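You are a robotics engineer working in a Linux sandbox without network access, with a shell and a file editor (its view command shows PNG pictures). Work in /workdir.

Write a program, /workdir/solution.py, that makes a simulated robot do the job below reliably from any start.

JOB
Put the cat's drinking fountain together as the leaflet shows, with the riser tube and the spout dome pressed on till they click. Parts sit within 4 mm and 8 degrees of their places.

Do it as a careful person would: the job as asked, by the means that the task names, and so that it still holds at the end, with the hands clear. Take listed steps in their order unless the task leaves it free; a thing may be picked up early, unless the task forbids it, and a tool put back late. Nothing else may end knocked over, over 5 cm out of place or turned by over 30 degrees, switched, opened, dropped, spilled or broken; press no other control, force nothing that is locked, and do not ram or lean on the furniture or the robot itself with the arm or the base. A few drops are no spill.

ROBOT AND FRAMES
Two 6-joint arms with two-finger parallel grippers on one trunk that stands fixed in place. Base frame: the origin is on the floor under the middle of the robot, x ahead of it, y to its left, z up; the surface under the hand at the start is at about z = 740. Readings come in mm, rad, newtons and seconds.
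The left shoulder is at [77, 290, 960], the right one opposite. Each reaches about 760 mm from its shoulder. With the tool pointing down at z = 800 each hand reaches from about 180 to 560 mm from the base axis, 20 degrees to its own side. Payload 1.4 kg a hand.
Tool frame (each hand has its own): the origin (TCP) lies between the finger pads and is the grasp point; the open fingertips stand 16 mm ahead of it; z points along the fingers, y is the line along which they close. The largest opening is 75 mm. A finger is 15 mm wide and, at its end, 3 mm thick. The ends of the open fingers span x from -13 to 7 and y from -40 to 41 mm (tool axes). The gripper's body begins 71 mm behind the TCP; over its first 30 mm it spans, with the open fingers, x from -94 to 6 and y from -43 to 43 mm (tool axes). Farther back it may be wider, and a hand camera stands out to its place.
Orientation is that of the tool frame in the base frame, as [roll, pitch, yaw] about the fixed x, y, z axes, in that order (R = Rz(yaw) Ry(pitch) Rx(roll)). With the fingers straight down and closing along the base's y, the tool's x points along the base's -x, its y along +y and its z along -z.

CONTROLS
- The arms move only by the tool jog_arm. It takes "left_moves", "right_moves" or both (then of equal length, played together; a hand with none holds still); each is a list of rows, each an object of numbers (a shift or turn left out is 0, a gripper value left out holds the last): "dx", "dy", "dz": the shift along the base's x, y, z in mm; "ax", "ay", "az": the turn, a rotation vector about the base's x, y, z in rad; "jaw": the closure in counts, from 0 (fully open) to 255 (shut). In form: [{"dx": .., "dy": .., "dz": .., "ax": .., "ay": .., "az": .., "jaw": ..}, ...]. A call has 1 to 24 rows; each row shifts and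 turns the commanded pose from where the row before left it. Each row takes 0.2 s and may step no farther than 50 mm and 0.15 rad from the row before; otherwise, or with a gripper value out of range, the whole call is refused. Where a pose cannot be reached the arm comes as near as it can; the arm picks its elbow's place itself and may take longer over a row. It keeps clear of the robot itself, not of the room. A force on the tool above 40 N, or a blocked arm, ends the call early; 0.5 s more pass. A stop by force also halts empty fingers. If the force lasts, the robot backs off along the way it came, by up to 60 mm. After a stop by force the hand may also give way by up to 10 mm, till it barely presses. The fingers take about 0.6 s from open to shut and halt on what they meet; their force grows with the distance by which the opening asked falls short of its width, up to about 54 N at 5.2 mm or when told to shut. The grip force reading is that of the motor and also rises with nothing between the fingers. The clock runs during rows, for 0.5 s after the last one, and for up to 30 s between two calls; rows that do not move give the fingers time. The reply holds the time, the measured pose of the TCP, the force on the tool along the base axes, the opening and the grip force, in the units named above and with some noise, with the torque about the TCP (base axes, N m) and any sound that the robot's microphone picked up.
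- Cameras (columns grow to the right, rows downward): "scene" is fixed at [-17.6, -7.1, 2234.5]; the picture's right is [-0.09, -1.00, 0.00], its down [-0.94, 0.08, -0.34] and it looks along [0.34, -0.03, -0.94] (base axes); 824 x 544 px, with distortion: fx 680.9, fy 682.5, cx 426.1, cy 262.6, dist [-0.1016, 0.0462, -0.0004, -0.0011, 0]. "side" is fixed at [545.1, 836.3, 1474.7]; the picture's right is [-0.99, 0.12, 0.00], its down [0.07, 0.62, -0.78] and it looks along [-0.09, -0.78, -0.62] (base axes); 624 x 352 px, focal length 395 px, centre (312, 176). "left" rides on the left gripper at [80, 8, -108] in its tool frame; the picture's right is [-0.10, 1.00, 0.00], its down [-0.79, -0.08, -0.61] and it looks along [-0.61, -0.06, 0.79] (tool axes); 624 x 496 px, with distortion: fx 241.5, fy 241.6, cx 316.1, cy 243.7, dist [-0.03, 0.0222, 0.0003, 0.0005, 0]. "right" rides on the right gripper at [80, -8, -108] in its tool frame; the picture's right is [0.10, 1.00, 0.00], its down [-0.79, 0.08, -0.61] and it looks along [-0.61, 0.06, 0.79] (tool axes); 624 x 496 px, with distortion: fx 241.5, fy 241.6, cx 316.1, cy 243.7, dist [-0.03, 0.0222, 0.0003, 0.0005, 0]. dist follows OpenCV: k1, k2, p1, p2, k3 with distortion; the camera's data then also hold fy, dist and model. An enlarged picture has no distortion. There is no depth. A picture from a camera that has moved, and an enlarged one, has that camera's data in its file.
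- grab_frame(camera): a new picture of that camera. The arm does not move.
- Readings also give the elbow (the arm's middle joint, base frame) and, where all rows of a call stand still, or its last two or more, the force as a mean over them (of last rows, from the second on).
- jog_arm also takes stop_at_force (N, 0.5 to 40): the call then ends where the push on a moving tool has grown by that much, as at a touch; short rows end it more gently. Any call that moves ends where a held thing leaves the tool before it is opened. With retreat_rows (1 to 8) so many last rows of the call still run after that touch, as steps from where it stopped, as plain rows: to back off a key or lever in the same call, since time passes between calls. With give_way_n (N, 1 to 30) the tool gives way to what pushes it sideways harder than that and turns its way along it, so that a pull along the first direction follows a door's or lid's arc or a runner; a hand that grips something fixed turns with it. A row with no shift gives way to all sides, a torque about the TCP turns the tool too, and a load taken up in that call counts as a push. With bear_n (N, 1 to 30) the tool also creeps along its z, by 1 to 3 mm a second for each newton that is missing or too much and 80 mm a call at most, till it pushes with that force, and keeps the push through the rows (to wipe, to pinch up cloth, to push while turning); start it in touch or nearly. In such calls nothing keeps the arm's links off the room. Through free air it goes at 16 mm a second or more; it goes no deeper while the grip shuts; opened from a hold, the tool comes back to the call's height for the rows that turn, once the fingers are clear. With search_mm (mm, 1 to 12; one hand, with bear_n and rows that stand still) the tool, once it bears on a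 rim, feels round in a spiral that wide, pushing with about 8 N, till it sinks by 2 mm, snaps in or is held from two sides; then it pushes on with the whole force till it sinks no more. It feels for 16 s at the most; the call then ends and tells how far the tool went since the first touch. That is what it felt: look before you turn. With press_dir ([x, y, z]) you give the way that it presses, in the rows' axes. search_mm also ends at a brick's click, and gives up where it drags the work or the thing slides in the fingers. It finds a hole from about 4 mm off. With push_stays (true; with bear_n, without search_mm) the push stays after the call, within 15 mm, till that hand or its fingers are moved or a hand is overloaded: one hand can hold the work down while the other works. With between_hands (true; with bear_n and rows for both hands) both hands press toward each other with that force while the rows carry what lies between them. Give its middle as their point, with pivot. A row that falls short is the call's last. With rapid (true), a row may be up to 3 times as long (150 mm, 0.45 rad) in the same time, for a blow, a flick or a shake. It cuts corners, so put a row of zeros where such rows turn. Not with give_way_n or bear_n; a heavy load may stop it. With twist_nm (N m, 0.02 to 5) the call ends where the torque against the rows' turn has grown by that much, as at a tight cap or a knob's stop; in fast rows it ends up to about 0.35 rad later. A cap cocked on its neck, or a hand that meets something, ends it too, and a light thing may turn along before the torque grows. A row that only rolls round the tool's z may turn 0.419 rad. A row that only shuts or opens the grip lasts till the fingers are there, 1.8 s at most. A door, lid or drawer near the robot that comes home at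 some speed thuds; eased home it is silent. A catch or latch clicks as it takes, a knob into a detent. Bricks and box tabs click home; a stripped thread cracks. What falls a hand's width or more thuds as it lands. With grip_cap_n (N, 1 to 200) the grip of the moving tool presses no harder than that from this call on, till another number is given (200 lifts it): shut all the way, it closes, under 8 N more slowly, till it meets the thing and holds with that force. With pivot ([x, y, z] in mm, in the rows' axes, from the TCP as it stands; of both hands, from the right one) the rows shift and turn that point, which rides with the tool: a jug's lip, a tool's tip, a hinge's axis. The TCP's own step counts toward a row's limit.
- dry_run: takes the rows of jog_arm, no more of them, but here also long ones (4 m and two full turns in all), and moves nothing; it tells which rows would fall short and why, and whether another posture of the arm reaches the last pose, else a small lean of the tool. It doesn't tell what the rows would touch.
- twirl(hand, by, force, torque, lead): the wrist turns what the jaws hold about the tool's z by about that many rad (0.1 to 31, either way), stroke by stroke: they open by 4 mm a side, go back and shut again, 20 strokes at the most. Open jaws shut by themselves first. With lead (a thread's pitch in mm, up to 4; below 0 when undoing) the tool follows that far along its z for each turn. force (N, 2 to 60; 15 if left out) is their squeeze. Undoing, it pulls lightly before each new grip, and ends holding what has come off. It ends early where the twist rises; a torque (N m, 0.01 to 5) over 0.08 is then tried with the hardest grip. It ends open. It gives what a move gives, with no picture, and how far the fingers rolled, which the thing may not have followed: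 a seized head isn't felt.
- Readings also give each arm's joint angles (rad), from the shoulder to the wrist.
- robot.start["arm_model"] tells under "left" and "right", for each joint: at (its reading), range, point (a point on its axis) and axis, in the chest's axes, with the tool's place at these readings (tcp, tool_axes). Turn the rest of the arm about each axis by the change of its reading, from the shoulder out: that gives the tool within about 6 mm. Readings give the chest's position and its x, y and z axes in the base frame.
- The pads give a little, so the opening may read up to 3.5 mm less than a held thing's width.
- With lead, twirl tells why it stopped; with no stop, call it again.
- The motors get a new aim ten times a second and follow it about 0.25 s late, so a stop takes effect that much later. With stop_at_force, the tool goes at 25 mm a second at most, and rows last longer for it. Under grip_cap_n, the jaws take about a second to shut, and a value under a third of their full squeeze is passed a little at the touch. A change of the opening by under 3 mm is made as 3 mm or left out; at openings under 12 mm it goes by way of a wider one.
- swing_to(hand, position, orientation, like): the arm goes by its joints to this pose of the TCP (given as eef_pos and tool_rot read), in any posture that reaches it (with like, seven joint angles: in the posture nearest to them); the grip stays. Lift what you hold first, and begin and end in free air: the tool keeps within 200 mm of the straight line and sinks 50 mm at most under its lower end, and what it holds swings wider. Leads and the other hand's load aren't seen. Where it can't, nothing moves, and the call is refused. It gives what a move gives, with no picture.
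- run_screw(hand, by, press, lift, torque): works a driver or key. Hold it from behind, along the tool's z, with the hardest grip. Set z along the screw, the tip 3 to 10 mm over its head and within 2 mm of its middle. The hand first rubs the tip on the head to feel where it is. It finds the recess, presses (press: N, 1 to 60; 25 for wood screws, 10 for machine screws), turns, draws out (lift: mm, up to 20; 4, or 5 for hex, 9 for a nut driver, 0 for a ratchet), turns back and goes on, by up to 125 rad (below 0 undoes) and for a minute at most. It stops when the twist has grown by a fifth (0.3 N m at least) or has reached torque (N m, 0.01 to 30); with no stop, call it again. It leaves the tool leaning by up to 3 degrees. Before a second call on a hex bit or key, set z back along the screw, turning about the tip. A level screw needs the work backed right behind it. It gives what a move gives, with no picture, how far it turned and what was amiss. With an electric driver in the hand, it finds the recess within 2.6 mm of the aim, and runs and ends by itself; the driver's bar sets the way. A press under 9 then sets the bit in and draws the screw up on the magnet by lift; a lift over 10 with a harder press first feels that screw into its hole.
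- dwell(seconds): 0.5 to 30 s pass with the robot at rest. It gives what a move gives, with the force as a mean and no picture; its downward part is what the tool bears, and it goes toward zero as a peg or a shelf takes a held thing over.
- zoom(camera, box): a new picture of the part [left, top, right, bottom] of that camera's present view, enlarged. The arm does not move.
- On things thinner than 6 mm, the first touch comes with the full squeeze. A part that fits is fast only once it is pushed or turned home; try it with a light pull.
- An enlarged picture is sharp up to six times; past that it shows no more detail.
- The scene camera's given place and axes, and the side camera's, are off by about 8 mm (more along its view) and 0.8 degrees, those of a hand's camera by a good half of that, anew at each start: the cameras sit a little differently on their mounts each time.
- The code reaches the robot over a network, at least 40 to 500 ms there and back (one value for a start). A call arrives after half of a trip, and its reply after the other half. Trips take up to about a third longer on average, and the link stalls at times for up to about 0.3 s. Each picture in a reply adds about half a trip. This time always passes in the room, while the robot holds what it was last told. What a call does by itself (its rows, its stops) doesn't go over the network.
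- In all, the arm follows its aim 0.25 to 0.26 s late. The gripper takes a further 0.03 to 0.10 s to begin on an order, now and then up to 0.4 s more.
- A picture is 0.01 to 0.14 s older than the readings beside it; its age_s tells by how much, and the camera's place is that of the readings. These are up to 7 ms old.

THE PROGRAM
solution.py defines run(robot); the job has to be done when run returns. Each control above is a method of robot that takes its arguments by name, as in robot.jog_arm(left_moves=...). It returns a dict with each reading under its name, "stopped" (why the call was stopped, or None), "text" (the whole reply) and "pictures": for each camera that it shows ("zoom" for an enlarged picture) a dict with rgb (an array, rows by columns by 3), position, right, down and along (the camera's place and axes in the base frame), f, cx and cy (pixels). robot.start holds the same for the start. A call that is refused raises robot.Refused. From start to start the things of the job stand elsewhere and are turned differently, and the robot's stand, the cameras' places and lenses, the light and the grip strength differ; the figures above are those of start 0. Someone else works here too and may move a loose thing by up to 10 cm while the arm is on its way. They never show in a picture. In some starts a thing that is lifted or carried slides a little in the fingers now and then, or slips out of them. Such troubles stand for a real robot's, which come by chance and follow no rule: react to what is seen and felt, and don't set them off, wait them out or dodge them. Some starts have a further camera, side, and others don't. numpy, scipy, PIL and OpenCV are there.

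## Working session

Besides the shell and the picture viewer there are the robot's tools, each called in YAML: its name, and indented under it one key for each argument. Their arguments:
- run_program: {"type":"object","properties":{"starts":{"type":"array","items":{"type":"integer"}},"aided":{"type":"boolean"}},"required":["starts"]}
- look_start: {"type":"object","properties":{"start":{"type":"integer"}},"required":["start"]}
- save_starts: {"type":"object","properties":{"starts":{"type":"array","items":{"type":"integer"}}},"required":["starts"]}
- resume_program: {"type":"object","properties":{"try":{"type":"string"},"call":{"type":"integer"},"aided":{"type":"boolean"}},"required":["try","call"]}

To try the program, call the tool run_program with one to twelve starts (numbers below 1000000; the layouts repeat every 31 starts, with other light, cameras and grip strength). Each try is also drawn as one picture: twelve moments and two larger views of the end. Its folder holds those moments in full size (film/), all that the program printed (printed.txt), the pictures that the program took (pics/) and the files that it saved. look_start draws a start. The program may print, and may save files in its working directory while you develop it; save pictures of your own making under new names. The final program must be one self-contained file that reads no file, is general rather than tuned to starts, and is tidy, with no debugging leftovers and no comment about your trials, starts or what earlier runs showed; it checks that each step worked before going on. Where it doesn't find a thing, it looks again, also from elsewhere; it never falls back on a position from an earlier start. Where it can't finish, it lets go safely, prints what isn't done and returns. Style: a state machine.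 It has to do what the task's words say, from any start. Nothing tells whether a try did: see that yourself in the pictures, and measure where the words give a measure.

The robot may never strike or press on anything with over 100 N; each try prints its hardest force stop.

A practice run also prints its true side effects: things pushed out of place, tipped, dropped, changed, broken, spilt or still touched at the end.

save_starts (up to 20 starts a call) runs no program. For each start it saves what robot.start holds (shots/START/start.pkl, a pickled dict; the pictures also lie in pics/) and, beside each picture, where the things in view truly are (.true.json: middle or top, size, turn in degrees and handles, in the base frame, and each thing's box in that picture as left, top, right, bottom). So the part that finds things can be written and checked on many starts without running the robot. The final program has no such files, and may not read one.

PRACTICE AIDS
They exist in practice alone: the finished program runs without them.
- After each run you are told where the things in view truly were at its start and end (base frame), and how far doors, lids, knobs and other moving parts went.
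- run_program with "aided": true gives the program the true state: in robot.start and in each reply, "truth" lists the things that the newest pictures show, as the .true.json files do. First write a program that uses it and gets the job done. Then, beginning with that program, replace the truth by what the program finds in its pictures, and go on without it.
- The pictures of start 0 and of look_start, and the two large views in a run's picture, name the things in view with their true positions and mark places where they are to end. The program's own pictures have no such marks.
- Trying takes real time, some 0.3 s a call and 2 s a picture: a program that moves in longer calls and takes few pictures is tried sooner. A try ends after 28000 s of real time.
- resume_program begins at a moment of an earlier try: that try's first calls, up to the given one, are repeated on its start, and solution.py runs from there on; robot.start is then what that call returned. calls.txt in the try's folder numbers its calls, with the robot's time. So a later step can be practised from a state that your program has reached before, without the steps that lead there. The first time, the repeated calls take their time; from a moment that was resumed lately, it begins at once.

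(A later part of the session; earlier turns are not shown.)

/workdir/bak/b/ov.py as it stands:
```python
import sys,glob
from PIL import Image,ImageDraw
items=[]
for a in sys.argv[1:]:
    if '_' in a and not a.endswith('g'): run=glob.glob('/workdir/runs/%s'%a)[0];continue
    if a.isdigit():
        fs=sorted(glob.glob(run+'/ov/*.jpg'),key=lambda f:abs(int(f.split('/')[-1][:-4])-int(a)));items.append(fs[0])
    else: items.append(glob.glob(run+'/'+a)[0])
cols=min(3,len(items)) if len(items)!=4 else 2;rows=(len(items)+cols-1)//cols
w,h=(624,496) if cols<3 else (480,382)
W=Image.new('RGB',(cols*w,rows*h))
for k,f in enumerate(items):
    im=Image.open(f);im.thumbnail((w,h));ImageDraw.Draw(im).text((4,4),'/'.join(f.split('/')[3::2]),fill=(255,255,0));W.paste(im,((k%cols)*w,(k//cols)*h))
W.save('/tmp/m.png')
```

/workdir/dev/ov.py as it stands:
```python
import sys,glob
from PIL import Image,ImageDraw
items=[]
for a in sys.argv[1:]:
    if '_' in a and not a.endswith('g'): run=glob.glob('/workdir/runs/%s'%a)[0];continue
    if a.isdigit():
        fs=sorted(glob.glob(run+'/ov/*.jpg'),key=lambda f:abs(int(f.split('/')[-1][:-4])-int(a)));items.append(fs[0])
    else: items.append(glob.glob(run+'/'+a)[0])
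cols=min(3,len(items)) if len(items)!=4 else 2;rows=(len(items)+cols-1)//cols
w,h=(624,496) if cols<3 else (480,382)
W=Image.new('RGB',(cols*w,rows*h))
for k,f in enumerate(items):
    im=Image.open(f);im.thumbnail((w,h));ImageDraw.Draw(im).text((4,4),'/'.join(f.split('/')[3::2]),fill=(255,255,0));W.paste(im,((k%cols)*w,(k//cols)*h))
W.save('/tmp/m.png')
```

```bash
cd /workdir; sed -n 97,203p runs/027_start4/log.txt | cut -c1-220; grep -n "#7[3-8] \|#9[3-9] " runs/027_start4/joints.txt | cut -c1-220
```

```text
== #67 t=125 real=283 approach pump 
  #69 see left cover m=0.92 sh=0.21 d=[-0.1  1.4 -0.0  0.1  0.0  0.1] sd=[1.3 1.2 1.2 0.2 0.3 0.2] 0.6s
  #69 see left deck m=0.70 sh=0.69 d=[-0.1 -0.0  0.1  0.0  0.0 -0.0] sd=[0.6 0.3 0.7 0.1 0.1 0.2] 0.1s
  #69 see left pump m=0.81 sh=1.00 d=[ 0.0  0.3 -0.2 -0.1  0.1  0.0] sd=[0.4 0.4 0.4 0.2 0.2 0.4] 0.1s
  #70 move l [ -0.3   0.8 -29.3  -0.0   0.1   0.1] -> [-1.8  0.6 -1.7 -0.1  0.5  0.1] F [ 0.5 -0.1  0.4] calls 1 
== #70 t=133 real=294 take pump true c=[558.0, 380.0, 763.0] yaw=-30.0 tilt=0 z=[740.0, 786.0] | est [553.8 377.4 739.9] yaw -29.7 lean 0.1
  #71 see left pump m=0.78 sh=1.00 d=[-0.2  0.7 -0.6  0.0  0.1 -0.0] sd=[0.9 0.9 0.9 0.2 0.3 0.3] 0.1s
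  #72 move l [ -2.0   0.5 -42.0  -0.2   0.5   0.1] -> [ 1.1  0.7  3.8  0.3 -0.2  0.0] F [-2.8 -0.3 -0.4] calls 1 
  #73 move l [ 1.1  0.7  3.8  0.3 -0.2  0.0] -> [-0.5 -0.9 -0.0 -0.2 -0.0 -0.1] F [ 0.4  0.1 -0.9] calls 1 
  #74 see left pump m=0.81 sh=1.00 d=[ 0.7  0.6  1.3  0.1 -0.1  0.0] sd=[0.9 0.9 1.0 0.2 0.3 0.3] 0.4s
  #75 left {} F [-0.1, -0.4, -1.5] op 43.2 59.2 | 
  !! TRUTH moved pump [557.0, 380.0, 763.0] -29.0 -> [548.0, 376.0, 766.0] -25.0 #76
  #76 move l [ 0.0  0.0 35.0  0.0  0.0  0.0] -> [ 2.6  0.2  2.1  0.0 -0.4 -0.0] F [ 0.3  0.4 -0.5] calls 1 
  !! TRUTH moved pump [548.0, 376.0, 766.0] -25.0 -> [546.0, 374.0, 763.0] -17.0 #77
  #77 see left pump m=0.07 sh=0.88 d=[-0.6  0.6  0.3 -0.4  0.0 -0.1] sd=[1.2 1.4 1.1 1.5 1.5 1.5] 1.3s
!! setback not where expected: pump
== #77 t=142 real=312 recover pump true c=[546.0, 374.0, 763.0] yaw=-17.0 tilt=0 z=[740.0, 786.0] | est [550.1 378.9 775.1] yaw -29.7 lean 0.4
  #78 left {} F [-0.7, -0.2, -0.5] op 0.0 45.2 | stopped in row 1 (left hand): the held thing left the tool; the commanded pose is now the measured one
  #78 move l [  0.0   0.0 100.0   0.0   0.0   0.0] -> [-1.8 -0.2 97.6 -0.0  0.2  0.0] F [-0.7 -0.2 -0.5] calls 1 stopped in row 1 (left hand): the held thing left the tool; the commanded pose is now the measured one
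!! setback stopped in row 1 (left hand): the held thing left the tool; the commanded pose is now the measured one
== #78 t=144 real=313 recover pump true c=[546.0, 374.0, 763.0] yaw=-17.0 tilt=0 z=[740.0, 786.0] | est [552.  379.  777.6] yaw -29.7 lean 0.1
  #81 move l [ 0.0  0.0 91.2  0.0  0.0  0.0] -> [-0.1 -0.0 -0.6  0.0 -0.2  0.0] F [ 1.3  0.9 -0.4] calls 1 
== #81 t=150 real=320 survey pump 
  #84 see left tank m=0.73 sh=0.26 d=[ 0.1  1.3 -0.8  0.1  0.0  0.1] sd=[1.6 1.2 1.1 0.2 0.2 0.2] 0.1s
  #84 see left deck m=0.77 sh=0.66 d=[ 1.1  0.1  0.5  0.1 -0.1 -0.1] sd=[1.0 0.5 0.8 0.1 0.1 0.2] 0.1s
  #84 see left plate m=0.72 sh=0.21 d=[-0.4 -0.1 -1.4  0.0  0.1 -0.0] sd=[0.6 0.4 0.8 0.1 0.2 0.1] 0.1s
  #84 see left foam m=0.74 sh=0.36 d=[-0.2 -0.2  0.0  0.0 -0.0 -0.0] sd=[0.4 0.5 0.5 0.3 0.3 0.5] 0.0s
  #84 see left cover m=0.88 sh=1.00 d=[ 0.2  0.0  0.0  0.0 -0.0 -0.0] sd=[0.3 0.2 0.4 0.2 0.2 0.1] 0.0s
  #85 IDENT left pump spot [552. 368. 763.] worth 0.73 [542. 371. 740.] yaw -17 lean 0 3.5s
  VOTE pump [0.74 0.38 0.68 0.23] sh 1.00
  #85 see left pump m=0.74 sh=1.00 d=[-0.1  0.0  0.1  0.0  0.0 -0.0] sd=[30.0 30.1  0.6  0.3  0.3 10.0] 0.9s
== #85 t=155 real=337 inspect pump 
  VOTE pump [0.77 0.11 0.7  0.08] sh 1.00
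  #87 see left pump m=0.77 sh=1.00 d=[-0.0 -0.1  0.2  0.1 -0.0  0.0] sd=[0.7 0.5 0.7 0.2 0.3 0.3] 0.3s
== #87 t=161 real=344 inspect pump 
== #87 t=161 real=344 choose pump true c=[546.0, 374.0, 763.0] yaw=-17.0 tilt=0 z=[740.0, 786.0] | est [541.5 371.  740.1] yaw -16.7 lean 0.1
  KNOW tank true c=[469.0, 126.0, 782.0] yaw=-179.0 tilt=0 z=[740.0, 825.0] | est [464.9 122.9 740.7] yaw -179.1 lean 0.1 
  KNOW pump true c=[546.0, 374.0, 763.0] yaw=-17.0 tilt=0 z=[740.0, 786.0] | est [541.5 371.  740.1] yaw -16.7 lean 0.1 [1.54 0.49 1.38 0.31]
  KNOW foam true c=[614.0, 52.0, 755.0] yaw=125.0 tilt=0 z=[740.0, 770.0] | est [609.6  49.2 739.6] yaw 125.1 lean 0.3 
  KNOW cover true c=[541.0, 271.0, 760.0] yaw=-112.0 tilt=0 z=[740.0, 780.0] | est [535.9 268.3 740.2] yaw -112.1 lean 0.7 
  KNOW riser true c=[431.0, -96.0, 790.0] yaw=-78.0 tilt=0 z=[748.0, 833.0] | est [426.7 -98.2 747.9] yaw 0.0 lean 0.2 
  KNOW deck true c=[472.0, 518.0, 752.0] yaw=18.0 tilt=0 z=[740.0, 764.0] | est [467.4 516.  740.5] yaw 18.4 lean 0.2 
  KNOW filter true c=[417.0, 277.0, 749.0] yaw=65.0 tilt=0 z=[740.0, 758.0] | est [412.6 274.2 739.8] yaw 65.1 lean 0.2 
  KNOW plate true c=[671.0, -119.0, 754.0] yaw=23.0 tilt=0 z=[740.0, 767.0] | est [ 666.8 -122.   739.8] yaw 23.0 lean 0.1 
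  KNOW dome true c=[499.0, -190.0, 760.0] yaw=-162.0 tilt=54 z=[725.0, 794.0] | est [ 481.8 -190.9  750. ] yaw -7.8 lean 54.4 
  KNOW stand true c=[440.0, -135.0, 753.0] yaw=-78.0 tilt=0 z=[740.0, 766.0] | est [ 435.5 -137.2  740.1] yaw 102.6 lean 0.3 
  KNOW leaflet true c=[855.0, 245.0, 873.0] yaw=-84.0 tilt=0 z=[740.0, 1005.0] | est [858.1 243.3 740.4] yaw -84.1 lean 0.5 
== #87 t=161 real=344 plan pump 
== #87 t=161 real=344 approach pump 
  #89 see left cover m=0.93 sh=0.32 d=[-0.9  1.2 -0.0  0.1  0.1  0.1] sd=[1.3 1.2 1.2 0.2 0.3 0.2] 0.1s
  #89 see left deck m=0.73 sh=0.85 d=[ 0.1  0.1  0.1  0.0 -0.0 -0.0] sd=[0.5 0.3 0.7 0.1 0.1 0.1] 0.1s
  VOTE pump [0.83 0.09 0.76 0.09] sh 1.00
  #89 see left pump m=0.83 sh=1.00 d=[ 0.1  0.3 -0.1  0.1 -0.0 -0.0] sd=[0.4 0.3 0.4 0.2 0.2 0.2] 0.2s
  #90 move l [ -3.3   1.4 -29.0  -0.2   0.5   0.3] -> [-1.9 -0.9 -2.1  0.1  0.4 -0.0] F [0.4 0.1 1.2] calls 1 
== #90 t=169 real=351 take pump true c=[546.0, 374.0, 763.0] yaw=-17.0 tilt=0 z=[740.0, 786.0] | est [541.4 371.1 740.1] yaw -16.7 lean 0.2
  #91 see left pump m=0.79 sh=1.00 d=[ 0.0  1.2 -0.3  0.0  0.1 -0.0] sd=[0.9 0.9 0.9 0.2 0.3 0.2] 0.2s
  #92 move l [ -1.8  -1.1 -42.0   0.1   0.4  -0.1] -> [-1.2  0.5 -0.6  0.0  0.3 -0.0] F [-1.9 -0.7  0.9] calls 1 
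  #93 see left pump m=0.79 sh=1.00 d=[-0.2  0.3 -0.3  0.0  0.1 -0.0] sd=[0.9 0.9 0.9 0.2 0.2 0.2] 0.1s
  #94 left {} F [-0.3, -0.9, -1.7] op 43.2 59.0 | 
  #95 move l [ 0.0  0.0 35.0  0.0  0.0  0.0] -> [ 0.2  0.0  2.4  0.1 -0.7  0.0] F [-0.9  0.  -2.6] calls 1 
  #96 see left pump m=0.80 sh=0.84 d=[-0.0  0.1 -0.1  0.1  0.0 -0.1] sd=[1.1 1.4 1.1 1.5 1.5 1.5] 0.2s
== #96 t=177 real=369 carry pump true c=[547.0, 374.0, 795.0] yaw=-17.0 tilt=1 z=[772.0, 818.0] | est [541.6 371.8 772.9] yaw -16.9 lean 0.9
  #98 left {} F [0.8, -0.4, 0.0] op 33.3 0.0 | heard: thud stopped in row 21 (left hand): the held thing left the tool; the commanded pose is now the measured one
!! setback stopped in row 21 (left hand): the held thing left the tool; the commanded pose is now the measured one
== #98 t=189 real=384 recover pump true c=[472.0, 100.0, 776.0] yaw=-178.0 tilt=0 z=[753.0, 799.0] | est [467.1  93.3 842.7] yaw -179.2 lean 0.5
  #99 move l [ 0.0  0.0 32.5  0.0  0.0  0.0] -> [-0.9  0.7 -2.8  0.2  0.3  0.0] F [-0.6 -0.5  0. ] calls 1 
  #100 see left pump m=0.18 sh=0.74 d=[ 7.9 -1.1  2.4  2.6  0.6  0.2] sd=[5.1 5.1 5.1 8.1 8.1 8.1] 2.6s
== #100 t=191 real=392 put_away pump 
  #103 move l [0.0 0.0 0.0 0.0 0.0 0.0] -> [ 0.2 -0.2  0.2  0.0  0.0  0.1] F [ 1.8 -0.5 -0.1] calls 1 
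  #104 move l [ 0.2 -0.2 -8.8  0.0  0.0  0.1] -> [-1.9  1.3 -3.9  0.4  0.5  0.1] F [-0.9 -0.3 -0.6] calls 1 
  #105 move l [ -1.9   1.3 -12.9   0.4   0.5   0.1] -> [-0.7  0.5 -1.4  0.3  0.5  0.1] F [ 1.5 -0.1 -0.1] calls 1 
  #106 move l [ -0.7   0.5 -10.4   0.3   0.5   0.1] -> [-1.1  0.7 -3.1  0.3  0.5  0.1] F [-0.3  0.5  1. ] calls 1 
  #107 move l [ -1.1   0.7 -12.1   0.3   0.5   0.1] -> [-1.5  1.0 -3.7  0.4  0.7  0.1] F [-0.3  1.   1.5] calls 1 
  #108 move l [ -1.5   1.0 -12.7   0.4   0.7   0.1] -> [-2.7  1.7 -4.4  0.5  0.7  0.1] F [-1.4  0.2  1.1] calls 1 
  #109 move l [ -2.7   1.7 -13.4   0.5   0.7   0.1] -> [-0.7  0.5 -1.7  0.2  0.3  0.1] F [-1.1 -0.2  1. ] calls 1 
  #110 move l [ -0.7   0.5 -10.7   0.2   0.3   0.1] -> [-2.0  1.3 -3.7  0.3  0.5  0.1] F [-0.1  0.3  0.6] calls 1 
  #111 move l [ -2.0   1.3 -12.7   0.3   0.5   0.1] -> [-2.8  1.8 -7.5  0.5  0.8  0.0] F [-0.8 -0.5  5.9] calls 1 
  #114 move l [  0.0   0.0 120.0   0.0   0.0   0.0] -> [ 0.7 -1.3  1.9 -0.2 -0.2  0.1] F [-1.3  0.2 -0.4] calls 1 
== #114 t=220 real=424 survey pump 
  #116 see left tank m=0.69 sh=0.60 d=[-0.7 -3.9  0.6 -0.4  0.0  0.0] sd=[1.4 1.4 1.1 0.2 0.2 0.2] 0.2s
  #116 see left plate m=0.67 sh=0.94 d=[ 0.3  0.3  0.7 -0.2 -0.1  0.1] sd=[0.6 0.5 0.8 0.2 0.2 0.2] 0.1s
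  #116 see left riser m=0.72 sh=1.00 d=[-0.1 -0.2  0.8 -0.1  0.1  0.0] sd=[0.4 0.4 0.7 0.2 0.2 0.2] 0.1s
  #116 see left dome m=0.67 sh=0.81 d=[ 0.2  0.0  1.0 -0.1 -0.0  0.1] sd=[0.4 0.4 0.6 0.2 0.3 0.3] 0.1s
  #116 see left foam m=0.66 sh=0.24 d=[ 0.0  0.0 -0.0  0.0 -0.0 -0.0] sd=[0.4 0.4 0.4 0.3 0.3 0.5] 0.1s
  #117 IDENT left pump spot [464.  92. 763.] worth 0.60 [475.  97. 740.] yaw -178 lean 0 6.4s
  #118 IDENT left pump spot [412.  64. 763.] worth 0.38 [368.  95. 844.] yaw -50 lean 90 9.4s
  #119 IDENT left pump spot [540.  68. 763.] worth 0.13 [511.  85. 759.] yaw 12 lean 86 5.9s
  #120 IDENT left pump spot [304. -56. 763.] worth 0.37 [299. -58. 762.] yaw 90 lean 90 4.4s
  VOTE pump [0.37 0.1  0.34 0.23] sh 0.87
  #120 see left pump m=0.37 sh=0.87 d=[ 0.5 -1.0  0.1 -0.0  0.0  0.1] sd=[30.0 30.0  0.6  0.3  0.3 10.0] 1.4s
== #120 t=223 real=483 inspect pump 
  VOTE pump [0.57 0.15 0.25 0.34] sh 0.91
  #122 see left pump m=0.57 sh=0.91 d=[ 0.2 -3.0  2.0 -0.1 -0.2  0.3] sd=[1.4 1.3 1.3 0.3 0.3 0.4] 1.9s
== #122 t=250 real=493 inspect pump 
== #122 t=250 real=493 choose pump true c=[472.0, 100.0, 776.0] yaw=-178.0 tilt=0 z=[753.0, 799.0] | est [475.3  96.5 740.3] yaw -177.7 lean 0.1
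  KNOW tank true c=[469.0, 126.0, 782.0] yaw=-179.0 tilt=0 z=[740.0, 825.0] | est [463.9 123.6 740.5] yaw -179.0 lean 0.2 
  KNOW pump true c=[472.0, 100.0, 776.0] yaw=-178.0 tilt=0 z=[753.0, 799.0] | est [475.3  96.5 740.3] yaw -177.7 lean 0.1 
  KNOW foam true c=[614.0, 52.0, 755.0] yaw=125.0 tilt=0 z=[740.0, 770.0] | est [608.8  50.  739.4] yaw 125.2 lean 0.3 
  KNOW cover true c=[541.0, 271.0, 760.0] yaw=-112.0 tilt=0 z=[740.0, 780.0] | est [534.7 269.1 740. ] yaw -112.1 lean 0.7 
  KNOW riser true c=[431.0, -96.0, 790.0] yaw=-78.0 tilt=0 z=[748.0, 833.0] | est [426.  -97.7 748.2] yaw 0.0 lean 0.3 
  KNOW deck true c=[472.0, 518.0, 752.0] yaw=18.0 tilt=0 z=[740.0, 764.0] | est [465.8 516.7 740.6] yaw 18.4 lean 0.2 
  KNOW filter true c=[417.0, 277.0, 749.0] yaw=65.0 tilt=0 z=[740.0, 758.0] | est [411.4 274.8 739.7] yaw 65.1 lean 0.2 
  KNOW plate true c=[671.0, -119.0, 754.0] yaw=23.0 tilt=0 z=[740.0, 767.0] | est [ 666.2 -121.   739.4] yaw 23.1 lean 0.2 
  KNOW dome true c=[499.0, -190.0, 760.0] yaw=-162.0 tilt=54 z=[725.0, 794.0] | est [ 481.3 -190.1  750.4] yaw -7.8 lean 54.4 
  KNOW stand true c=[440.0, -135.0, 753.0] yaw=-78.0 tilt=0 z=[740.0, 766.0] | est [ 435.  -136.5  740.3] yaw 102.7 lean 0.3 
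  KNOW leaflet true c=[855.0, 245.0, 873.0] yaw=-84.0 tilt=0 z=[740.0, 1005.0] | est [857.  244.6 740.4] yaw -84.0 lean 0.5 
== #122 t=250 real=493 plan pump 
26:#73 l follow 1 lead [ -1 -22 -14  16 -15   1] moved [ 0 -3 -9  9 -9  0] lag [ -1 -19  -5   8  -7   1] sag [ 0 -1 -8  4 -1  1] F [ 0.4  0.1 -0.9] op 64.3
27:#75 l relax 1 lead [0 0 0 0 0 0] moved [ 0 -0  4  0  0  0] lag [ 0  0 -4 -0 -0  0] sag [ 0 -1 -8  4 -1  1] F [-0.1 -0.4 -1.5] op 43.2
28:#76 l follow 4 lead [  0 -74 -51 110   0   0] moved [  0 -59 -32  98  -0  -0] lag [  0 -15 -19  12   0   0] sag [ 0 -1 -8  4 -1  1] F [ 0.3  0.4 -0.5] op 44.5
29:#78 l follow 11 lead [  -0  -98 -267  351   -0    0] moved [  0   0 -10   6   0   0] lag [  -0  -98 -258  345   -0    0] sag [  0  -1 -12   4  -1   1] F [-0.7 -0.2 -0.5] op 0.0
37:#94 l relax 1 lead [0 0 0 0 0 0] moved [ 0  0  1 -0  0  1] lag [ 0  0 -1  0  0 -1] sag [ 2  3 -9  6  0  0] F [-0.3 -0.9 -1.7] op 43.2
38:#95 l follow 4 lead [  0 -72 -54 111  -0   0] moved [  0 -41 -63 117   0   0] lag [  0 -31   9  -6  -0   0] sag [ 2  3 -9  6  0  0] F [-0.9  0.  -2.6] op 43.2
39:#98 l follow 28 lead [-471   26  334 -197  790 2307] moved [-462    9  319 -188  785 2301] lag [-8 17 15 -9  5  6] sag [ 2 -3 -2 -1  0  0] F [ 0.8 -0.4  0. ] op 33.3
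40:#99 l follow 4 lead [   0  -37 -106  128    0    0] moved [   0  -25 -101  119    2    0] lag [  0 -12  -5   9  -2  -0] sag [ 2 -3 -2 -1  0  0] F [-0.6 -0.5  0. ] op 0.0
```

```bash
cd /workdir; python dev/ov.py 027_start4 71 74 77 96 100 122; ls runs/027_start4/ov | grep id1
```

```text
id117_pump.jpeg
id118_pump.jpeg
id119_pump.jpeg
id120_pump.jpeg
```

View /tmp/m.png

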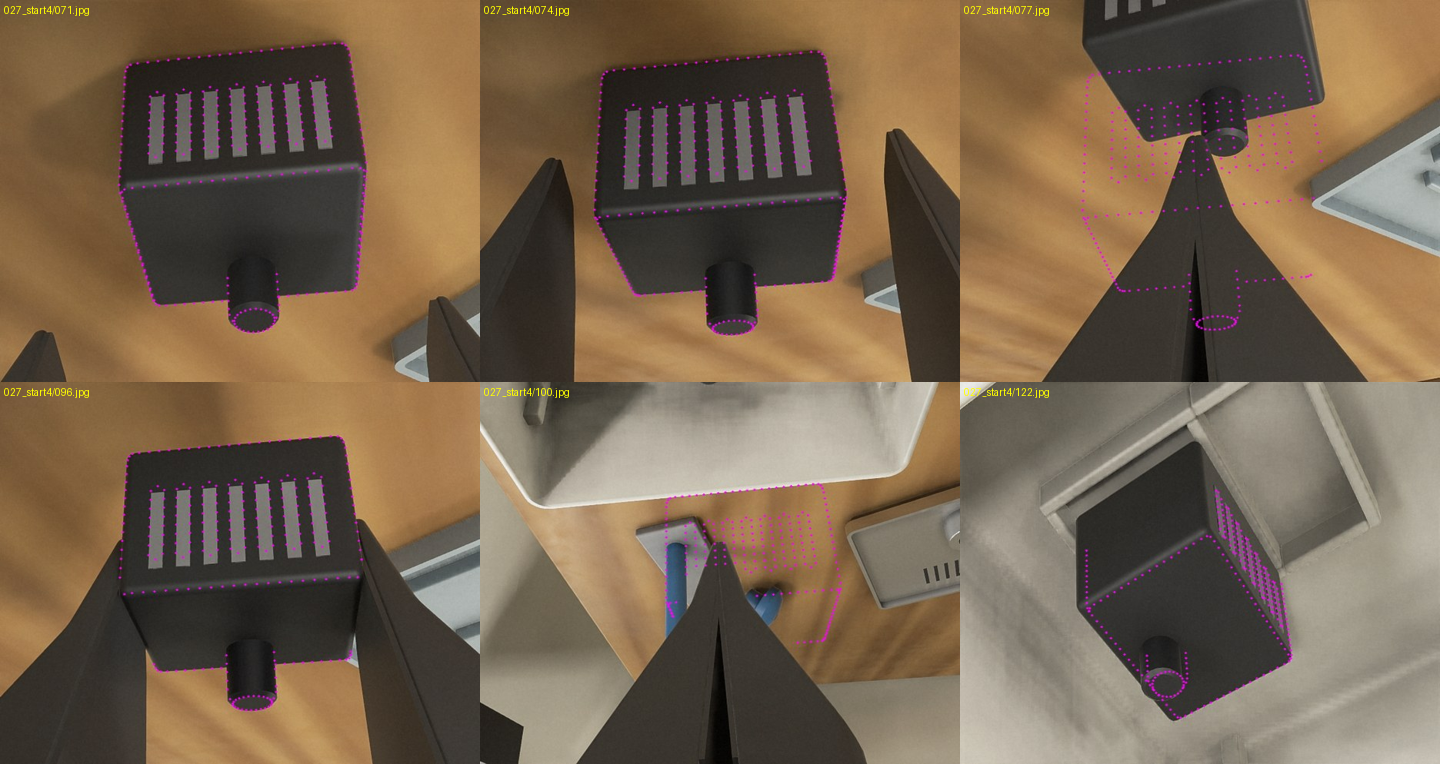

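```bash
cd /workdir; awk '/^== .* carry plate/{f=1} f' runs/027_start8/log.txt | grep -v ' see ' | cut -c1-200 | head -60
```

```text
== #296 t=488 real=937 carry plate true c=[499.0, -366.0, 785.0] yaw=80.0 tilt=0 z=[771.0, 799.0] | est [ 490.1 -375.   773. ] yaw 78.9 lean 0.9
== #298 t=494 real=947 fit plate 
  slants [([-0.0, -1.0], 1), ([-1.0, 0.0], 1), ([-0.7, -0.7], 1)]
  #299 move r [ -2.1  -8.8 -14.0  12.4   0.2   0.1] -> [ 1.1  2.6  2.8  0.6 -0.3 -0.1] F [ 1.2  1.6 -1.4] calls 1 
  #301 move r [ 2.4  2.4 -0.1  0.4 -0.4 -0.1] -> [-1.8 -0.1 -1.0 -0.1  0.4  0.2] F [ 0.3 -0.7 -1.9] calls 1 
  #302 move r [-1.8 -0.1 -1.0 -0.1  0.4  0.2] -> [ 4.4  3.4  4.5  0.6 -0.9 -0.1] F [ 1.7  2.  -1.3] calls 1 
  #303 move r [ 4.4  3.4  4.5  0.6 -0.9 -0.1] -> [-2.1 -0.5 -1.0 -0.2  0.4  0.3] F [-1.4 -0.7 -1.1] calls 1 
  #305 trace r  F [-2.3 -0.3 -1.9] calls 2 
  PASS plate 44 True height 39.7 -> 39.6 [ 2.3  5.1 37.3  1.3 -0.4  0.1] ([854.0, 886.0], 1)
== #306 t=508 real=967 thread plate 
  #307 move r [ -2.1  -4.4 -25.2  -1.3   0.4  -0.1] -> [ -2.7  -5.1 -24.0  -2.0   1.3  -0.2] F [0.3 0.4 9.3] calls 1 
  #309 move r [ -1.8  -4.6 -23.9  -2.1   1.3  -0.1] -> [ -2.3  -5.3 -24.4  -2.2   1.3  -0.1] F [-0.2 -0.3  9. ] calls 1 
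  #311 trace r  F [ 0.2 -0.5 15.2] calls 1 
  PASS plate 6 False height 40.1 -> 40.4 [ 3.0  6.5 34.2  2.6 -1.8  0.2] ([850.0, 889.0], 3)
  #313 wriggle r  F [-2.9 -2.   9.5] calls 1 
  PASS plate 6 False height 40.7 -> 40.8 [ 3.3  6.8 34.3  3.0 -1.8 -0.2] ([849.0, 890.0], 3)
  #315 move r [ -2.5  -5.3 -23.2  -3.0   1.8   0.2] -> [ -2.8  -5.3 -25.0  -2.4   1.0   0.0] F [-0.5 -2.1  4.9] calls 1 
  #317 move r [ -2.2  -5.2 -24.3  -2.4   1.1   0.0] -> [ -2.8  -5.6 -24.7  -2.5   1.2  -0.0] F [ 0.6 -1.1 10.1] calls 1 
  #319 trace r  F [ 0.1 -1.3 14.3] calls 1 
  PASS plate 6 False height 40.1 -> 40.5 [ 3.1  7.2 34.4  2.9 -1.6  0.1] ([850.0, 889.0], 3)
  #321 wriggle r  F [-2.9 -3.   9. ] calls 1 
  PASS plate 6 False height 40.8 -> 41.4 [ 3.6  7.6 34.6  3.1 -1.8  0.1] ([849.0, 890.0], 4)
  #323 move r [ -2.6  -6.0 -23.6  -3.1   1.8  -0.1] -> [ -3.3  -6.5 -25.3  -2.5   1.1   0.2] F [-0.4  0.2  5.6] calls 1 
  #325 move r [ -3.0  -6.0 -24.7  -2.6   1.1   0.2] -> [ -3.3  -6.3 -24.1  -2.6   1.2  -0.1] F [-1.2 -2.8  8.5] calls 1 
  #327 trace r  F [-0.2 -0.9 15.8] calls 1 
  PASS plate 6 False height 40.9 -> 41.5 [ 3.8  8.3 34.5  3.2 -1.9  0.2] ([849.0, 890.0], 4)
  #329 wriggle r  F [-3.  -4.1  9.9] calls 1 
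  PASS plate 6 False height 41.6 -> 41.8 [ 3.9  8.5 34.6  3.2 -2.0 -0.1] ([849.0, 890.0], 4)
  #331 move r [ -3.0  -6.8 -23.7  -3.2   2.0   0.1] -> [ -3.2  -6.5 -25.3  -2.6   1.3  -0.1] F [-1.8 -1.   4.4] calls 1 
  #333 move r [ -2.8  -6.3 -24.6  -2.5   1.2  -0.1] -> [ -3.4  -6.8 -25.1  -2.6   1.3  -0.1] F [0.4 0.  7.8] calls 1 
  #335 trace r  F [-0.6 -1.1 15.5] calls 1 
  PASS plate 6 False height 40.1 -> 40.4 [ 2.7  7.7 34.4  2.8 -1.6  0.2] ([850.0, 889.0], 3)
  #337 wriggle r  F [-2.5 -2.8 10.3] calls 1 
  PASS plate 6 False height 40.8 -> 41.1 [ 3.1  8.2 34.6  3.1 -1.6 -0.1] ([849.0, 890.0], 3)
!! setback does not pass the rim
== #338 t=571 real=1070 recover plate true c=[430.0, -11.0, 870.0] yaw=1.0 tilt=3 z=[849.0, 890.0] | est [427.1 -17.6 854. ] yaw -0.1 lean 3.4
  #339 move r [ 0.0  0.0 21.0  0.0  0.0  0.0] -> [-0.9 -1.6 -4.3 -0.6  0.3  0.0] F [-0.3 -0.7 -1.9] calls 1 
== #340 t=573 real=1074 survey plate 
== #340 t=573 real=1074 inspect plate 
== #340 t=573 real=1074 choose plate true c=[431.0, -10.0, 891.0] yaw=1.0 tilt=4 z=[870.0, 912.0] | est [427.9 -15.9 878.8] yaw -0.1 lean 4.0
  KNOW tank true c=[427.0, -18.0, 782.0] yaw=1.0 tilt=0 z=[740.0, 825.0] | est [423.8 -25.9 740.3] yaw -0.0 lean 0.2 
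  KNOW pump true c=[428.0, 10.0, 767.0] yaw=1.0 tilt=0 z=[744.0, 790.0] | est [424.2   1.3 743.9] yaw 0.2 lean 0.4 
  KNOW foam true c=[428.0, -24.0, 759.0] yaw=1.0 tilt=0 z=[744.0, 774.0] | est [424.2 -31.1 743.9] yaw -179.9 lean 0.3 
  KNOW cover true c=[427.0, -3.0, 764.0] yaw=1.0 tilt=0 z=[744.0, 784.0] | est [423.9 -11.2 743.8] yaw -0.3 lean 0.2 
  KNOW riser true c=[428.0, 18.0, 821.0] yaw=-103.0 tilt=0 z=[778.0, 863.0] | est [424.1  10.5 777.6] yaw -29.9 lean 0.2 
  KNOW deck true c=[429.0, -18.0, 806.0] yaw=1.0 tilt=0 z=[794.0, 818.0] | est [424.4 -26.  794.1] yaw 0.2 lean 0.3 
  KNOW filter true c=[430.0, -46.0, 806.0] yaw=-179.0 tilt=0 z=[797.0, 815.0] | est [425.1 -54.5 797. ] yaw 0.1 lean 0.2 
  KNOW plate true c=[431.0, -10.0, 891.0] yaw=1.0 tilt=4 z=[870.0, 912.0] | est [427.9 -15.9 878.8] yaw -0.1 lean 4.0 
  KNOW dome true c=[285.0, -54.0, 757.0] yaw=128.0 tilt=0 z=[740.0, 774.0] | est [280.9 -58.5 740.9] yaw 0.0 lean 0.2 
  KNOW stand true c=[315.0, -378.0, 753.0] yaw=-74.0 tilt=0 z=[740.0, 766.0] | est [ 305.9 -383.4  739.8] yaw 105.1 lean 0.4 
  KNOW leaflet true c=[773.0, 27.0, 873.0] yaw=-86.0 tilt=0 z=[740.0, 1005.0] | est [778.   14.9 740.3] yaw -87.1 lean 0.8 
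== #340 t=573 real=1074 plan plate 
== #340 t=573 real=1074 carry plate true c=[431.0, -10.0, 891.0] yaw=1.0 tilt=4 z=[870.0, 912.0] | est [427.9 -15.9 878.8] yaw -0.1 lean 4.0
== #342 t=576 real=1078 fit plate 
  slants [([-0.0, -1.0], 1), ([-1.0, 0.0], 1), ([-0.7, -0.7], 1)]
  #343 move r [ -1.5 -10.1 -16.9  11.8   0.1   0.2] -> [-0.4  1.7  2.0  0.4 -0.2  0.4] F [ 1.7  2.5 -0.9] calls 1 
  #345 move r [-0.1  1.2 -1.1  0.2 -0.1  0.3] -> [-0.3  1.1  0.4  0.2  0.0 -0.2] F [ 0.5  0.2 -1.2] calls 1 
  #347 trace r  F [ 0.8 -0.1  1. ] calls 2 
  PASS plate 44 True height 39.6 -> 38.7 [-0.1  5.6 37.1  1.1  0.1  0.1] ([855.0, 885.0], 1)
== #348 t=588 real=1092 thread plate 
```

```bash
cd /workdir; grep -n "foam" runs/027_start9/log.txt | grep -v 'KNOW' | cut -c1-200 | head -50
```

```text
4:  #13 IDENT scene foam spot [208. -52. 755.] worth 0.83 [209. -52. 740.] yaw 75 lean 0 0.5s
5:  VOTE foam [0.82 0.32] sh 1.00
6:  #13 see scene foam m=0.82 sh=1.00 d=[  0.6  -4.6 -10.4  -0.1   0.2   0.1] sd=[37.9 36.9 13.1  0.9  0.9 10.0] 0.3s
66:  #58 see right foam m=0.57 sh=1.00 d=[-0.6 -0.2 -0.3 -0.0 -0.0  0.1] sd=[0.5 0.6 0.9 0.3 0.3 0.4] 0.4s
85:  #63 see left foam m=0.74 sh=0.79 d=[-1.0 -1.3  2.6 -0.4  0.2 -0.0] sd=[1.9 1.3 1.6 0.4 0.4 0.3] 0.2s
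100:  #72 see left foam m=0.84 sh=1.00 d=[ 2.4 -2.6  2.1 -0.5 -0.4  0.1] sd=[1.5 1.3 1.2 0.3 0.3 0.3] 0.3s
107:  #78 see left foam m=0.80 sh=1.00 d=[-0.2 -1.6  1.4 -0.3 -0.1 -0.1] sd=[1.3 1.2 1.1 0.3 0.3 0.3] 0.5s
154:== #102 t=154 real=424 plan foam 
155:== #103 t=160 real=429 approach foam 
156:  !! TRUTH moved foam [232.0, -76.0, 755.0] 75.0 -> [300.0, -104.0, 755.0] 79.0 #104
157:  !! TRUTH moved foam [300.0, -104.0, 755.0] 79.0 -> [311.0, -108.0, 755.0] 81.0 #105
160:  #105 see right foam m=0.01 sh=1.00 d=[ 0.1  0.0  0.0  0.0  0.0 -0.0] sd=[0.5 0.5 0.8 0.3 0.3 0.3] 0.6s
161:!! setback not where expected: foam
162:== #105 t=164 real=439 recover foam 
163:  !! TRUTH moved foam [311.0, -108.0, 755.0] 81.0 -> [316.0, -109.0, 755.0] 81.0 #106
165:== #106 t=168 real=441 survey foam 
173:  #109 IDENT right foam spot [ 312. -100.  755.] worth 0.58 [ 305. -114.  740.] yaw 80 lean 0 2.8s
174:  VOTE foam [0.55 0.2 ] sh 1.00
175:  #109 see right foam m=0.55 sh=1.00 d=[ 0.5  0.1 -0.5 -0.0 -0.1 -0.2] sd=[30.0 30.0  0.6  0.3  0.3 10.0] 0.3s
176:== #109 t=172 real=456 inspect foam 
177:  #111 see right foam m=0.58 sh=1.00 d=[ 1.0 -0.2 -0.1 -0.0 -0.1 -0.1] sd=[1.3 1.2 1.0 0.3 0.3 0.5] 0.1s
178:== #111 t=178 real=462 inspect foam 
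179:== #111 t=178 real=462 choose foam true c=[316.0, -109.0, 755.0] yaw=81.0 tilt=0 z=[740.0, 770.0] | est [ 305.4 -114.   739.5] yaw 79.7 lean 0.1
191:== #111 t=178 real=462 plan foam 
192:== #111 t=178 real=463 approach foam 
198:  #113 see right foam m=0.71 sh=1.00 d=[-0.3 -0.1  0.1 -0.0 -0.2  0.0] sd=[0.4 0.3 0.5 0.3 0.3 0.3] 0.0s
200:== #114 t=183 real=471 take foam true c=[316.0, -109.0, 755.0] yaw=81.0 tilt=0 z=[740.0, 770.0] | est [ 305.4 -113.9  739.6] yaw 79.7 lean 0.2
201:  #115 see right foam m=0.57 sh=1.00 d=[-0.6 -0.4  0.3  0.0 -0.1  0.1] sd=[0.9 0.8 0.7 0.3 0.3 0.3] 0.1s
203:  #117 see right foam m=0.51 sh=1.00 d=[ 0.2 -0.5 -0.0  0.0 -0.0 -0.0] sd=[0.9 0.8 0.6 0.2 0.3 0.3] 0.1s
204:  !! TRUTH moved foam [316.0, -109.0, 755.0] 81.0 -> [321.0, -109.0, 755.0] 65.0 #118
207:  #120 see right foam m=0.54 sh=0.55 d=[ 4.1 -2.1  0.7 -0.7 -0.3  1.0] sd=[1.4 1.2 1.1 1.5 1.5 1.5] 1.3s
208:== #120 t=189 real=489 carry foam true c=[321.0, -109.0, 791.0] yaw=65.0 tilt=1 z=[776.0, 807.0] | est [ 311.3 -113.8  778. ] yaw 62.6 lean 1.0
211:  #123 see right foam m=0.69 sh=0.56 d=[-0.1  0.0 -0.1 -0.4 -0.2  0.1] sd=[1.1 1.1 1.1 1.5 1.6 1.5] 0.0s
212:== #123 t=196 real=506 line_up foam 
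216:  #125 see right foam m=0.65 sh=0.54 d=[-0.1  0.1  0.1 -0.1  0.3 -0.2] sd=[0.5 0.6 0.7 1.0 1.3 1.4] 0.1s
220:  #127 see right foam m=0.68 sh=0.55 d=[-0.0  0.0  0.0 -0.2  0.2 -0.1] sd=[0.5 0.5 0.6 1.0 1.2 1.3] 0.1s
224:  #129 see right foam m=0.66 sh=0.55 d=[ 0.0  0.0  0.0  0.0 -0.0 -0.1] sd=[0.5 0.5 0.6 0.9 1.2 1.3] 0.1s
225:  PASS foam 34 True height 24.5 -> 24.8 [ 0.5 -2.3 24.6  0.3 -0.1  0.1] ([768.0, 799.0], 1)
226:== #129 t=203 real=531 fit foam 
232:  !! TRUTH moved foam [383.0, 46.0, 763.0] -149.0 -> [382.0, 47.0, 759.0] -149.0 #135
236:  #136 see right foam m=0.44 sh=0.30 d=[-0.0  0.0 -0.1 -0.3 -0.0 -0.0] sd=[0.5 0.5 0.6 1.0 1.2 1.3] 0.1s
237:  PASS foam 8.2 True height -1.4 -> -0.6 [-0.8  0.0 -0.8  0.0  0.5 -0.2] ([744.0, 774.0], 1)
238:== #136 t=216 real=557 settle foam 
240:== #137 t=217 real=559 release foam true c=[383.0, 47.0, 759.0] yaw=-149.0 tilt=1 z=[744.0, 774.0] | est [374.6  42.7 743.8] yaw -150.4 lean 0.6
242:== #140 t=222 real=565 check foam 
245:  #141 see right foam m=0.78 sh=0.82 d=[-0.4 -0.7 -0.9  1.4  0.1 -0.7] sd=[1.3 1.3 1.3 1.8 1.9 2.0] 0.6s
246:== #141 t=222 real=569 accept foam true c=[383.0, 47.0, 759.0] yaw=-149.0 tilt=0 z=[744.0, 774.0] | est [374.2  42.8 743.7] yaw -151.1 lean 1.8
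247:== #141 t=222 real=569 choose foam true c=[383.0, 47.0, 759.0] yaw=-149.0 tilt=0 z=[744.0, 774.0] | est [374.5  42.  744.3] yaw -151.0 lean 0.5
612:== end #415 t=802 real=1409 ['pump', 'foam', 'cover', 'riser']
```

```bash
cd /workdir; grep -E "^#(29[89]|30[0-5]|34[3-9]|35[0-9]) " runs/027_start8/joints.txt | cut -c1-220; awk '/^== #348/{f=1} f' runs/027_start8/log.txt | grep -E 'PASS|^==|^!!' | cut -c1-140 | head -60
```

```text
#299 r follow 9 lead [ -85 -188  415 -353 -196  -76] moved [ -79 -170  409 -338 -182  -73] lag [ -6 -18   6 -15 -15  -3] sag [  0 -12  13  -5   0   1] F [ 1.2  1.6 -1.4] op 31.1
#301 r follow 1 lead [  1  20 -15 -21 -12  11] moved [  0   3  -7 -13   0   6] lag [  1  17  -7  -8 -13   5] sag [  1 -13  11  -7  -2   3] F [ 0.3 -0.7 -1.9] op 31.1
#302 r follow 1 lead [  1   1  13  14 -13 -10] moved [ 0 -1 21  6 -2 -5] lag [  1   2  -9   8 -11  -5] sag [  1 -13  11  -6  -2   3] F [ 1.7  2.  -1.3] op 31.1
#303 r follow 2 lead [  1   2 -29 -14  -1   9] moved [  0   0 -19  -9   0   7] lag [  1   2 -10  -4  -1   3] sag [  1 -13   3  -6  -2   3] F [-1.4 -0.7 -1.1] op 31.1
#305 r follow 27 lead [  88  175 -282  240  188   76] moved [  80  153 -287  233  163   67] lag [ 9 22  5  7 25  8] sag [  1 -13   3  -6  -2   3] F [-2.3 -0.3 -1.9] op 31.1
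#343 r follow 9 lead [ -85 -183  416 -354 -187  -77] moved [ -79 -165  409 -343 -173  -66] lag [ -6 -18   8 -11 -14 -11] sag [  1 -14  12  -8  -0   3] F [ 1.7  2.5 -0.9] op 31.1
#345 r follow 1 lead [  2   2  13 -18  -2 -11] moved [ 0  3  1 -4  0 -9] lag [  2  -2  12 -14  -2  -2] sag [  2 -15  11  -8  -2   1] F [ 0.5  0.2 -1.2] op 31.1
#347 r follow 26 lead [  89  173 -284  241  187   81] moved [  81  156 -300  245  161   74] lag [ 7 17 16 -3 26  8] sag [  2 -15  11  -8  -2   1] F [ 0.8 -0.1  1. ] op 31.1
#349 r follow 5 lead [-11  23  92 -90  26  -1] moved [ -3 -16  35 -36   0  -2] lag [ -8  39  57 -55  26   1] sag [  2 -15  11  -8  -2   1] F [ 0.6  0.9 11.3] op 31.1
#351 r follow 5 lead [-11  45  47 -50  27  -0] moved [-2 -1  2 -3 -4 -4] lag [ -9  46  45 -46  31   3] sag [  2 -15  11  -8  -2   1] F [ 0.9 -0.2  9.8] op 31.1
#353 r follow 15 lead [  -2   66   87 -105   30    2] moved [  0  -7  19 -21  -3   0] lag [ -2  73  68 -84  33   2] sag [  2 -15  11  -8  -2   1] F [-0.7 -1.4 16.9] op 31.1
#355 r follow 24 lead [ 12  33 -41  25  33 -49] moved [  4 -44 -75  72  -3 -46] lag [  8  77  34 -47  36  -3] sag [  2 -15  11  -8  -2   1] F [-2.2 -2.  11.4] op 31.1
#357 r follow 5 lead [  0  68 -18  16  37  10] moved [  0  18 -40  35   1   2] lag [  0  50  22 -19  35   7] sag [  2 -15  11  -8  -2   1] F [-2.  -0.7  6.3] op 31.1
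#359 r follow 5 lead [  1  52  35 -36  35   0] moved [ 0  0 -3 -0  0 -1] lag [  1  52  38 -36  35   1] sag [  2 -15  11  -8  -2   1] F [-0.9 -1.3  9.8] op 31.1
== #348 t=588 real=1092 thread plate 
  PASS plate 6 False height 39.0 -> 39.1 [ 0.9  6.9 33.9  2.5 -1.3  0.3] ([851.0, 889.0], 3)
  PASS plate 6 False height 39.9 -> 40.1 [ 1.3  7.1 34.2  2.9 -1.4  0.1] ([850.0, 889.0], 3)
  PASS plate 6 False height 40.3 -> 40.4 [ 1.8  7.3 33.9  3.0 -1.7  0.2] ([849.0, 890.0], 3)
  PASS plate 6 False height 40.8 -> 41.1 [ 2.0  8.3 34.5  3.2 -1.6  0.1] ([849.0, 890.0], 4)
  PASS plate 6 False height 40.1 -> 40.7 [ 2.2  7.7 34.4  3.0 -1.6  0.1] ([850.0, 889.0], 3)
  PASS plate 6 False height 40.5 -> 41.0 [ 2.6  9.0 34.8  3.0 -1.6  0.0] ([850.0, 890.0], 3)
  PASS plate 6 False height 41.0 -> 41.0 [ 2.8  8.3 34.5  3.0 -1.8  0.2] ([849.0, 890.0], 3)
  PASS plate 6 False height 41.5 -> 41.6 [ 3.1  9.5 34.8  3.2 -1.8 -0.1] ([849.0, 890.0], 4)
!! setback does not pass the rim
== #380 t=651 real=1194 recover plate true c=[431.0, -9.0, 870.0] yaw=1.0 tilt=4 z=[849.0, 890.0] | est [428.  -15.4 854.1] yaw -0.2 lean 3.
== #382 t=654 real=1198 survey plate 
== #382 t=654 real=1198 inspect plate 
== #382 t=654 real=1198 choose plate true c=[433.0, -7.0, 896.0] yaw=1.0 tilt=4 z=[874.0, 918.0] | est [430.2 -12.8 883.7] yaw -0.1 lean 4.5
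== #382 t=654 real=1198 plan plate 
== #382 t=654 real=1199 carry plate true c=[433.0, -7.0, 896.0] yaw=1.0 tilt=4 z=[874.0, 918.0] | est [430.2 -12.8 883.7] yaw -0.1 lean 4.5
== #383 t=660 real=1205 set_down plate 
== #390 t=668 real=1215 plan plate 
== #391 t=672 real=1217 approach plate 
== #395 t=682 real=1225 take plate true c=[407.0, -242.0, 754.0] yaw=31.0 tilt=0 z=[740.0, 767.0] | est [ 400.3 -248.7  740.1] yaw 30.3 lean
== #403 t=689 real=1236 carry plate true c=[403.0, -234.0, 772.0] yaw=31.0 tilt=2 z=[755.0, 788.0] | est [ 396.1 -241.6  760.8] yaw 30.1 lea
== #405 t=694 real=1243 fit plate 
  PASS plate 44 True height 30.5 -> 31.1 [ 1.5  2.3 29.9  0.6  0.3  0.2] ([847.0, 877.0], 1)
== #412 t=707 real=1261 thread plate 
  PASS plate 6 False height 4.7 -> 5.8 [ 3.7 -1.1  4.4 -0.1 -0.9  0.1] ([822.0, 852.0], 1)
  PASS plate 6 False height 8.0 -> 7.6 [ 3.5 -3.3  5.5 -0.7 -0.7 -0.6] ([823.0, 854.0], 1)
  PASS plate 6 False height 4.9 -> 6.2 [ 4.1 -1.1  4.4 -0.3 -0.9  0.1] ([822.0, 853.0], 1)
  PASS plate 6 False height 8.4 -> 8.3 [ 3.4 -3.6  5.5 -1.0 -1.0 -0.8] ([822.0, 855.0], 2)
  PASS plate 6 True height -1.6 -> -0.7 [ 1.2  0.3 -0.9  0.1  0.1  0.1] ([819.0, 846.0], 0)
== #434 t=739 real=1327 settle plate 
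== #435 t=741 real=1329 release plate true c=[429.0, -17.0, 833.0] yaw=1.0 tilt=0 z=[819.0, 846.0] | est [425.2 -25.  818. ] yaw -0.0 lean 0
== #438 t=745 real=1333 check plate 
== #439 t=745 real=1336 accept plate true c=[429.0, -17.0, 833.0] yaw=1.0 tilt=0 z=[819.0, 846.0] | est [426.  -24.1 819.3] yaw 0.1 lean 0.3
== #439 t=745 real=1336 choose plate true c=[429.0, -17.0, 833.0] yaw=1.0 tilt=0 z=[819.0, 846.0] | est [425.8 -24.1 819.2] yaw 0.1 lean 0.3
== #439 t=745 real=1336 plan dome 
== #439 t=745 real=1336 approach dome 
== #442 t=755 real=1344 take dome true c=[285.0, -54.0, 757.0] yaw=128.0 tilt=0 z=[740.0, 774.0] | est [280.8 -58.4 740.8] yaw 0.0 lean 0.2
== #448 t=760 real=1354 carry dome true c=[285.0, -53.0, 791.0] yaw=128.0 tilt=0 z=[774.0, 808.0] | est [278.7 -56.9 775.8] yaw 0.3 lean 1.2
== #451 t=770 real=1364 fit dome 
  PASS dome 15 True height 4.0 -> 4.6 [-0.0 -0.4  4.4 -0.3 -0.2 -0.2] ([852.0, 887.0], 1)
== #459 t=784 real=1385 press dome true c=[427.0, 18.0, 869.0] yaw=-113.0 tilt=1 z=[852.0, 887.0] | est [425.2  10.2 852.6] yaw 119.8 lean 0
== #469 t=802 real=1411 release dome true c=[428.0, 17.0, 866.0] yaw=-113.0 tilt=1 z=[849.0, 884.0] | est [426.5   9.9 848.8] yaw 120.0 lean
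== #472 t=806 real=1414 check dome 
== #473 t=806 real=1416 accept dome true c=[428.0, 19.0, 866.0] yaw=-113.0 tilt=0 z=[849.0, 883.0] | est [426.5  11.2 849.3] yaw 120.1 lean 
== #473 t=806 real=1416 choose dome true c=[428.0, 19.0, 866.0] yaw=-113.0 tilt=0 z=[849.0, 883.0] | est [426.7  11.  848.6] yaw 120.1 lean 
== #473 t=806 real=1416 finish dome 
== end #474 t=812 real=1419 ['pump', 'foam', 'cover', 'riser', 'deck', 'filter', 'plate', 'dome']
```

```bash
cd /workdir; for s in 0 1 7 18; do echo "## $s"; awk '/^== .* carry plate/{f=1} /^== .* accept plate/{f=0} f' runs/027_start$s/log.txt | grep -E 'PASS|^!!' | cut -c1-140; done
```

```text
## 0
  PASS plate 44 True height 32.3 -> 33.0 [ 0.1 -0.8 32.5 -0.2 -0.1 -0.5] ([850.0, 879.0], 1)
  PASS plate 6 True height 0.1 -> 0.6 [ 0.9  0.8  0.1  0.2 -0.2  0.2] ([819.0, 847.0], 0)
## 1
  PASS plate 44 True height 39.1 -> 39.8 [ 0.8 -5.0 37.3 -1.2 -0.5 -0.3] ([854.0, 887.0], 1)
  PASS plate 6 False height 35.9 -> 47.1 [ 2.3 -3.0 38.6  4.6 -2.5  0.6] ([851.0, 895.0], 5)
  PASS plate 6 False height 7.9 -> 6.9 [-4.8 -3.9  6.2  0.0 -0.4  4.8] ([825.0, 852.0], 0)
  PASS plate 6 False height 0.4 -> 5.6 [ 0.8  0.7  2.1  2.3 -0.8  0.8] ([819.0, 852.0], 2)
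  PASS plate 6 False height 2.3 -> 4.6 [-1.0 -2.2  1.7  1.0 -1.1  0.8] ([819.0, 851.0], 1)
  PASS plate 6 False height 0.3 -> 5.3 [-0.4 -0.3  1.3  2.5 -1.0  1.0] ([819.0, 852.0], 2)
  PASS plate 6 False height 1.0 -> 9.3 [-0.8  0.3  2.5  2.8 -2.5  0.6] ([819.0, 853.0], 2)
  PASS plate 6 True height -0.5 -> -0.5 [ 0.8  0.8 -1.0 -0.2  0.2  0.3] ([819.0, 846.0], 0)
## 7
  PASS plate 44 True height 28.1 -> 28.4 [ 0.1 -1.8 26.7 -0.9  0.5 -0.2] ([844.0, 874.0], 1)
  PASS plate 6 True height -0.3 -> 0.4 [ 0.6  0.4 -0.0  0.1 -0.2 -0.1] ([819.0, 847.0], 0)
## 18
  PASS plate 44 True height 29.3 -> 28.9 [-0.4 -1.1 27.8 -0.5  0.3  0.4] ([844.0, 875.0], 1)
  PASS plate 6 True height 0.6 -> 0.5 [ 0.9  0.1  0.2  0.1 -0.1 -0.2] ([819.0, 846.0], 0)
```

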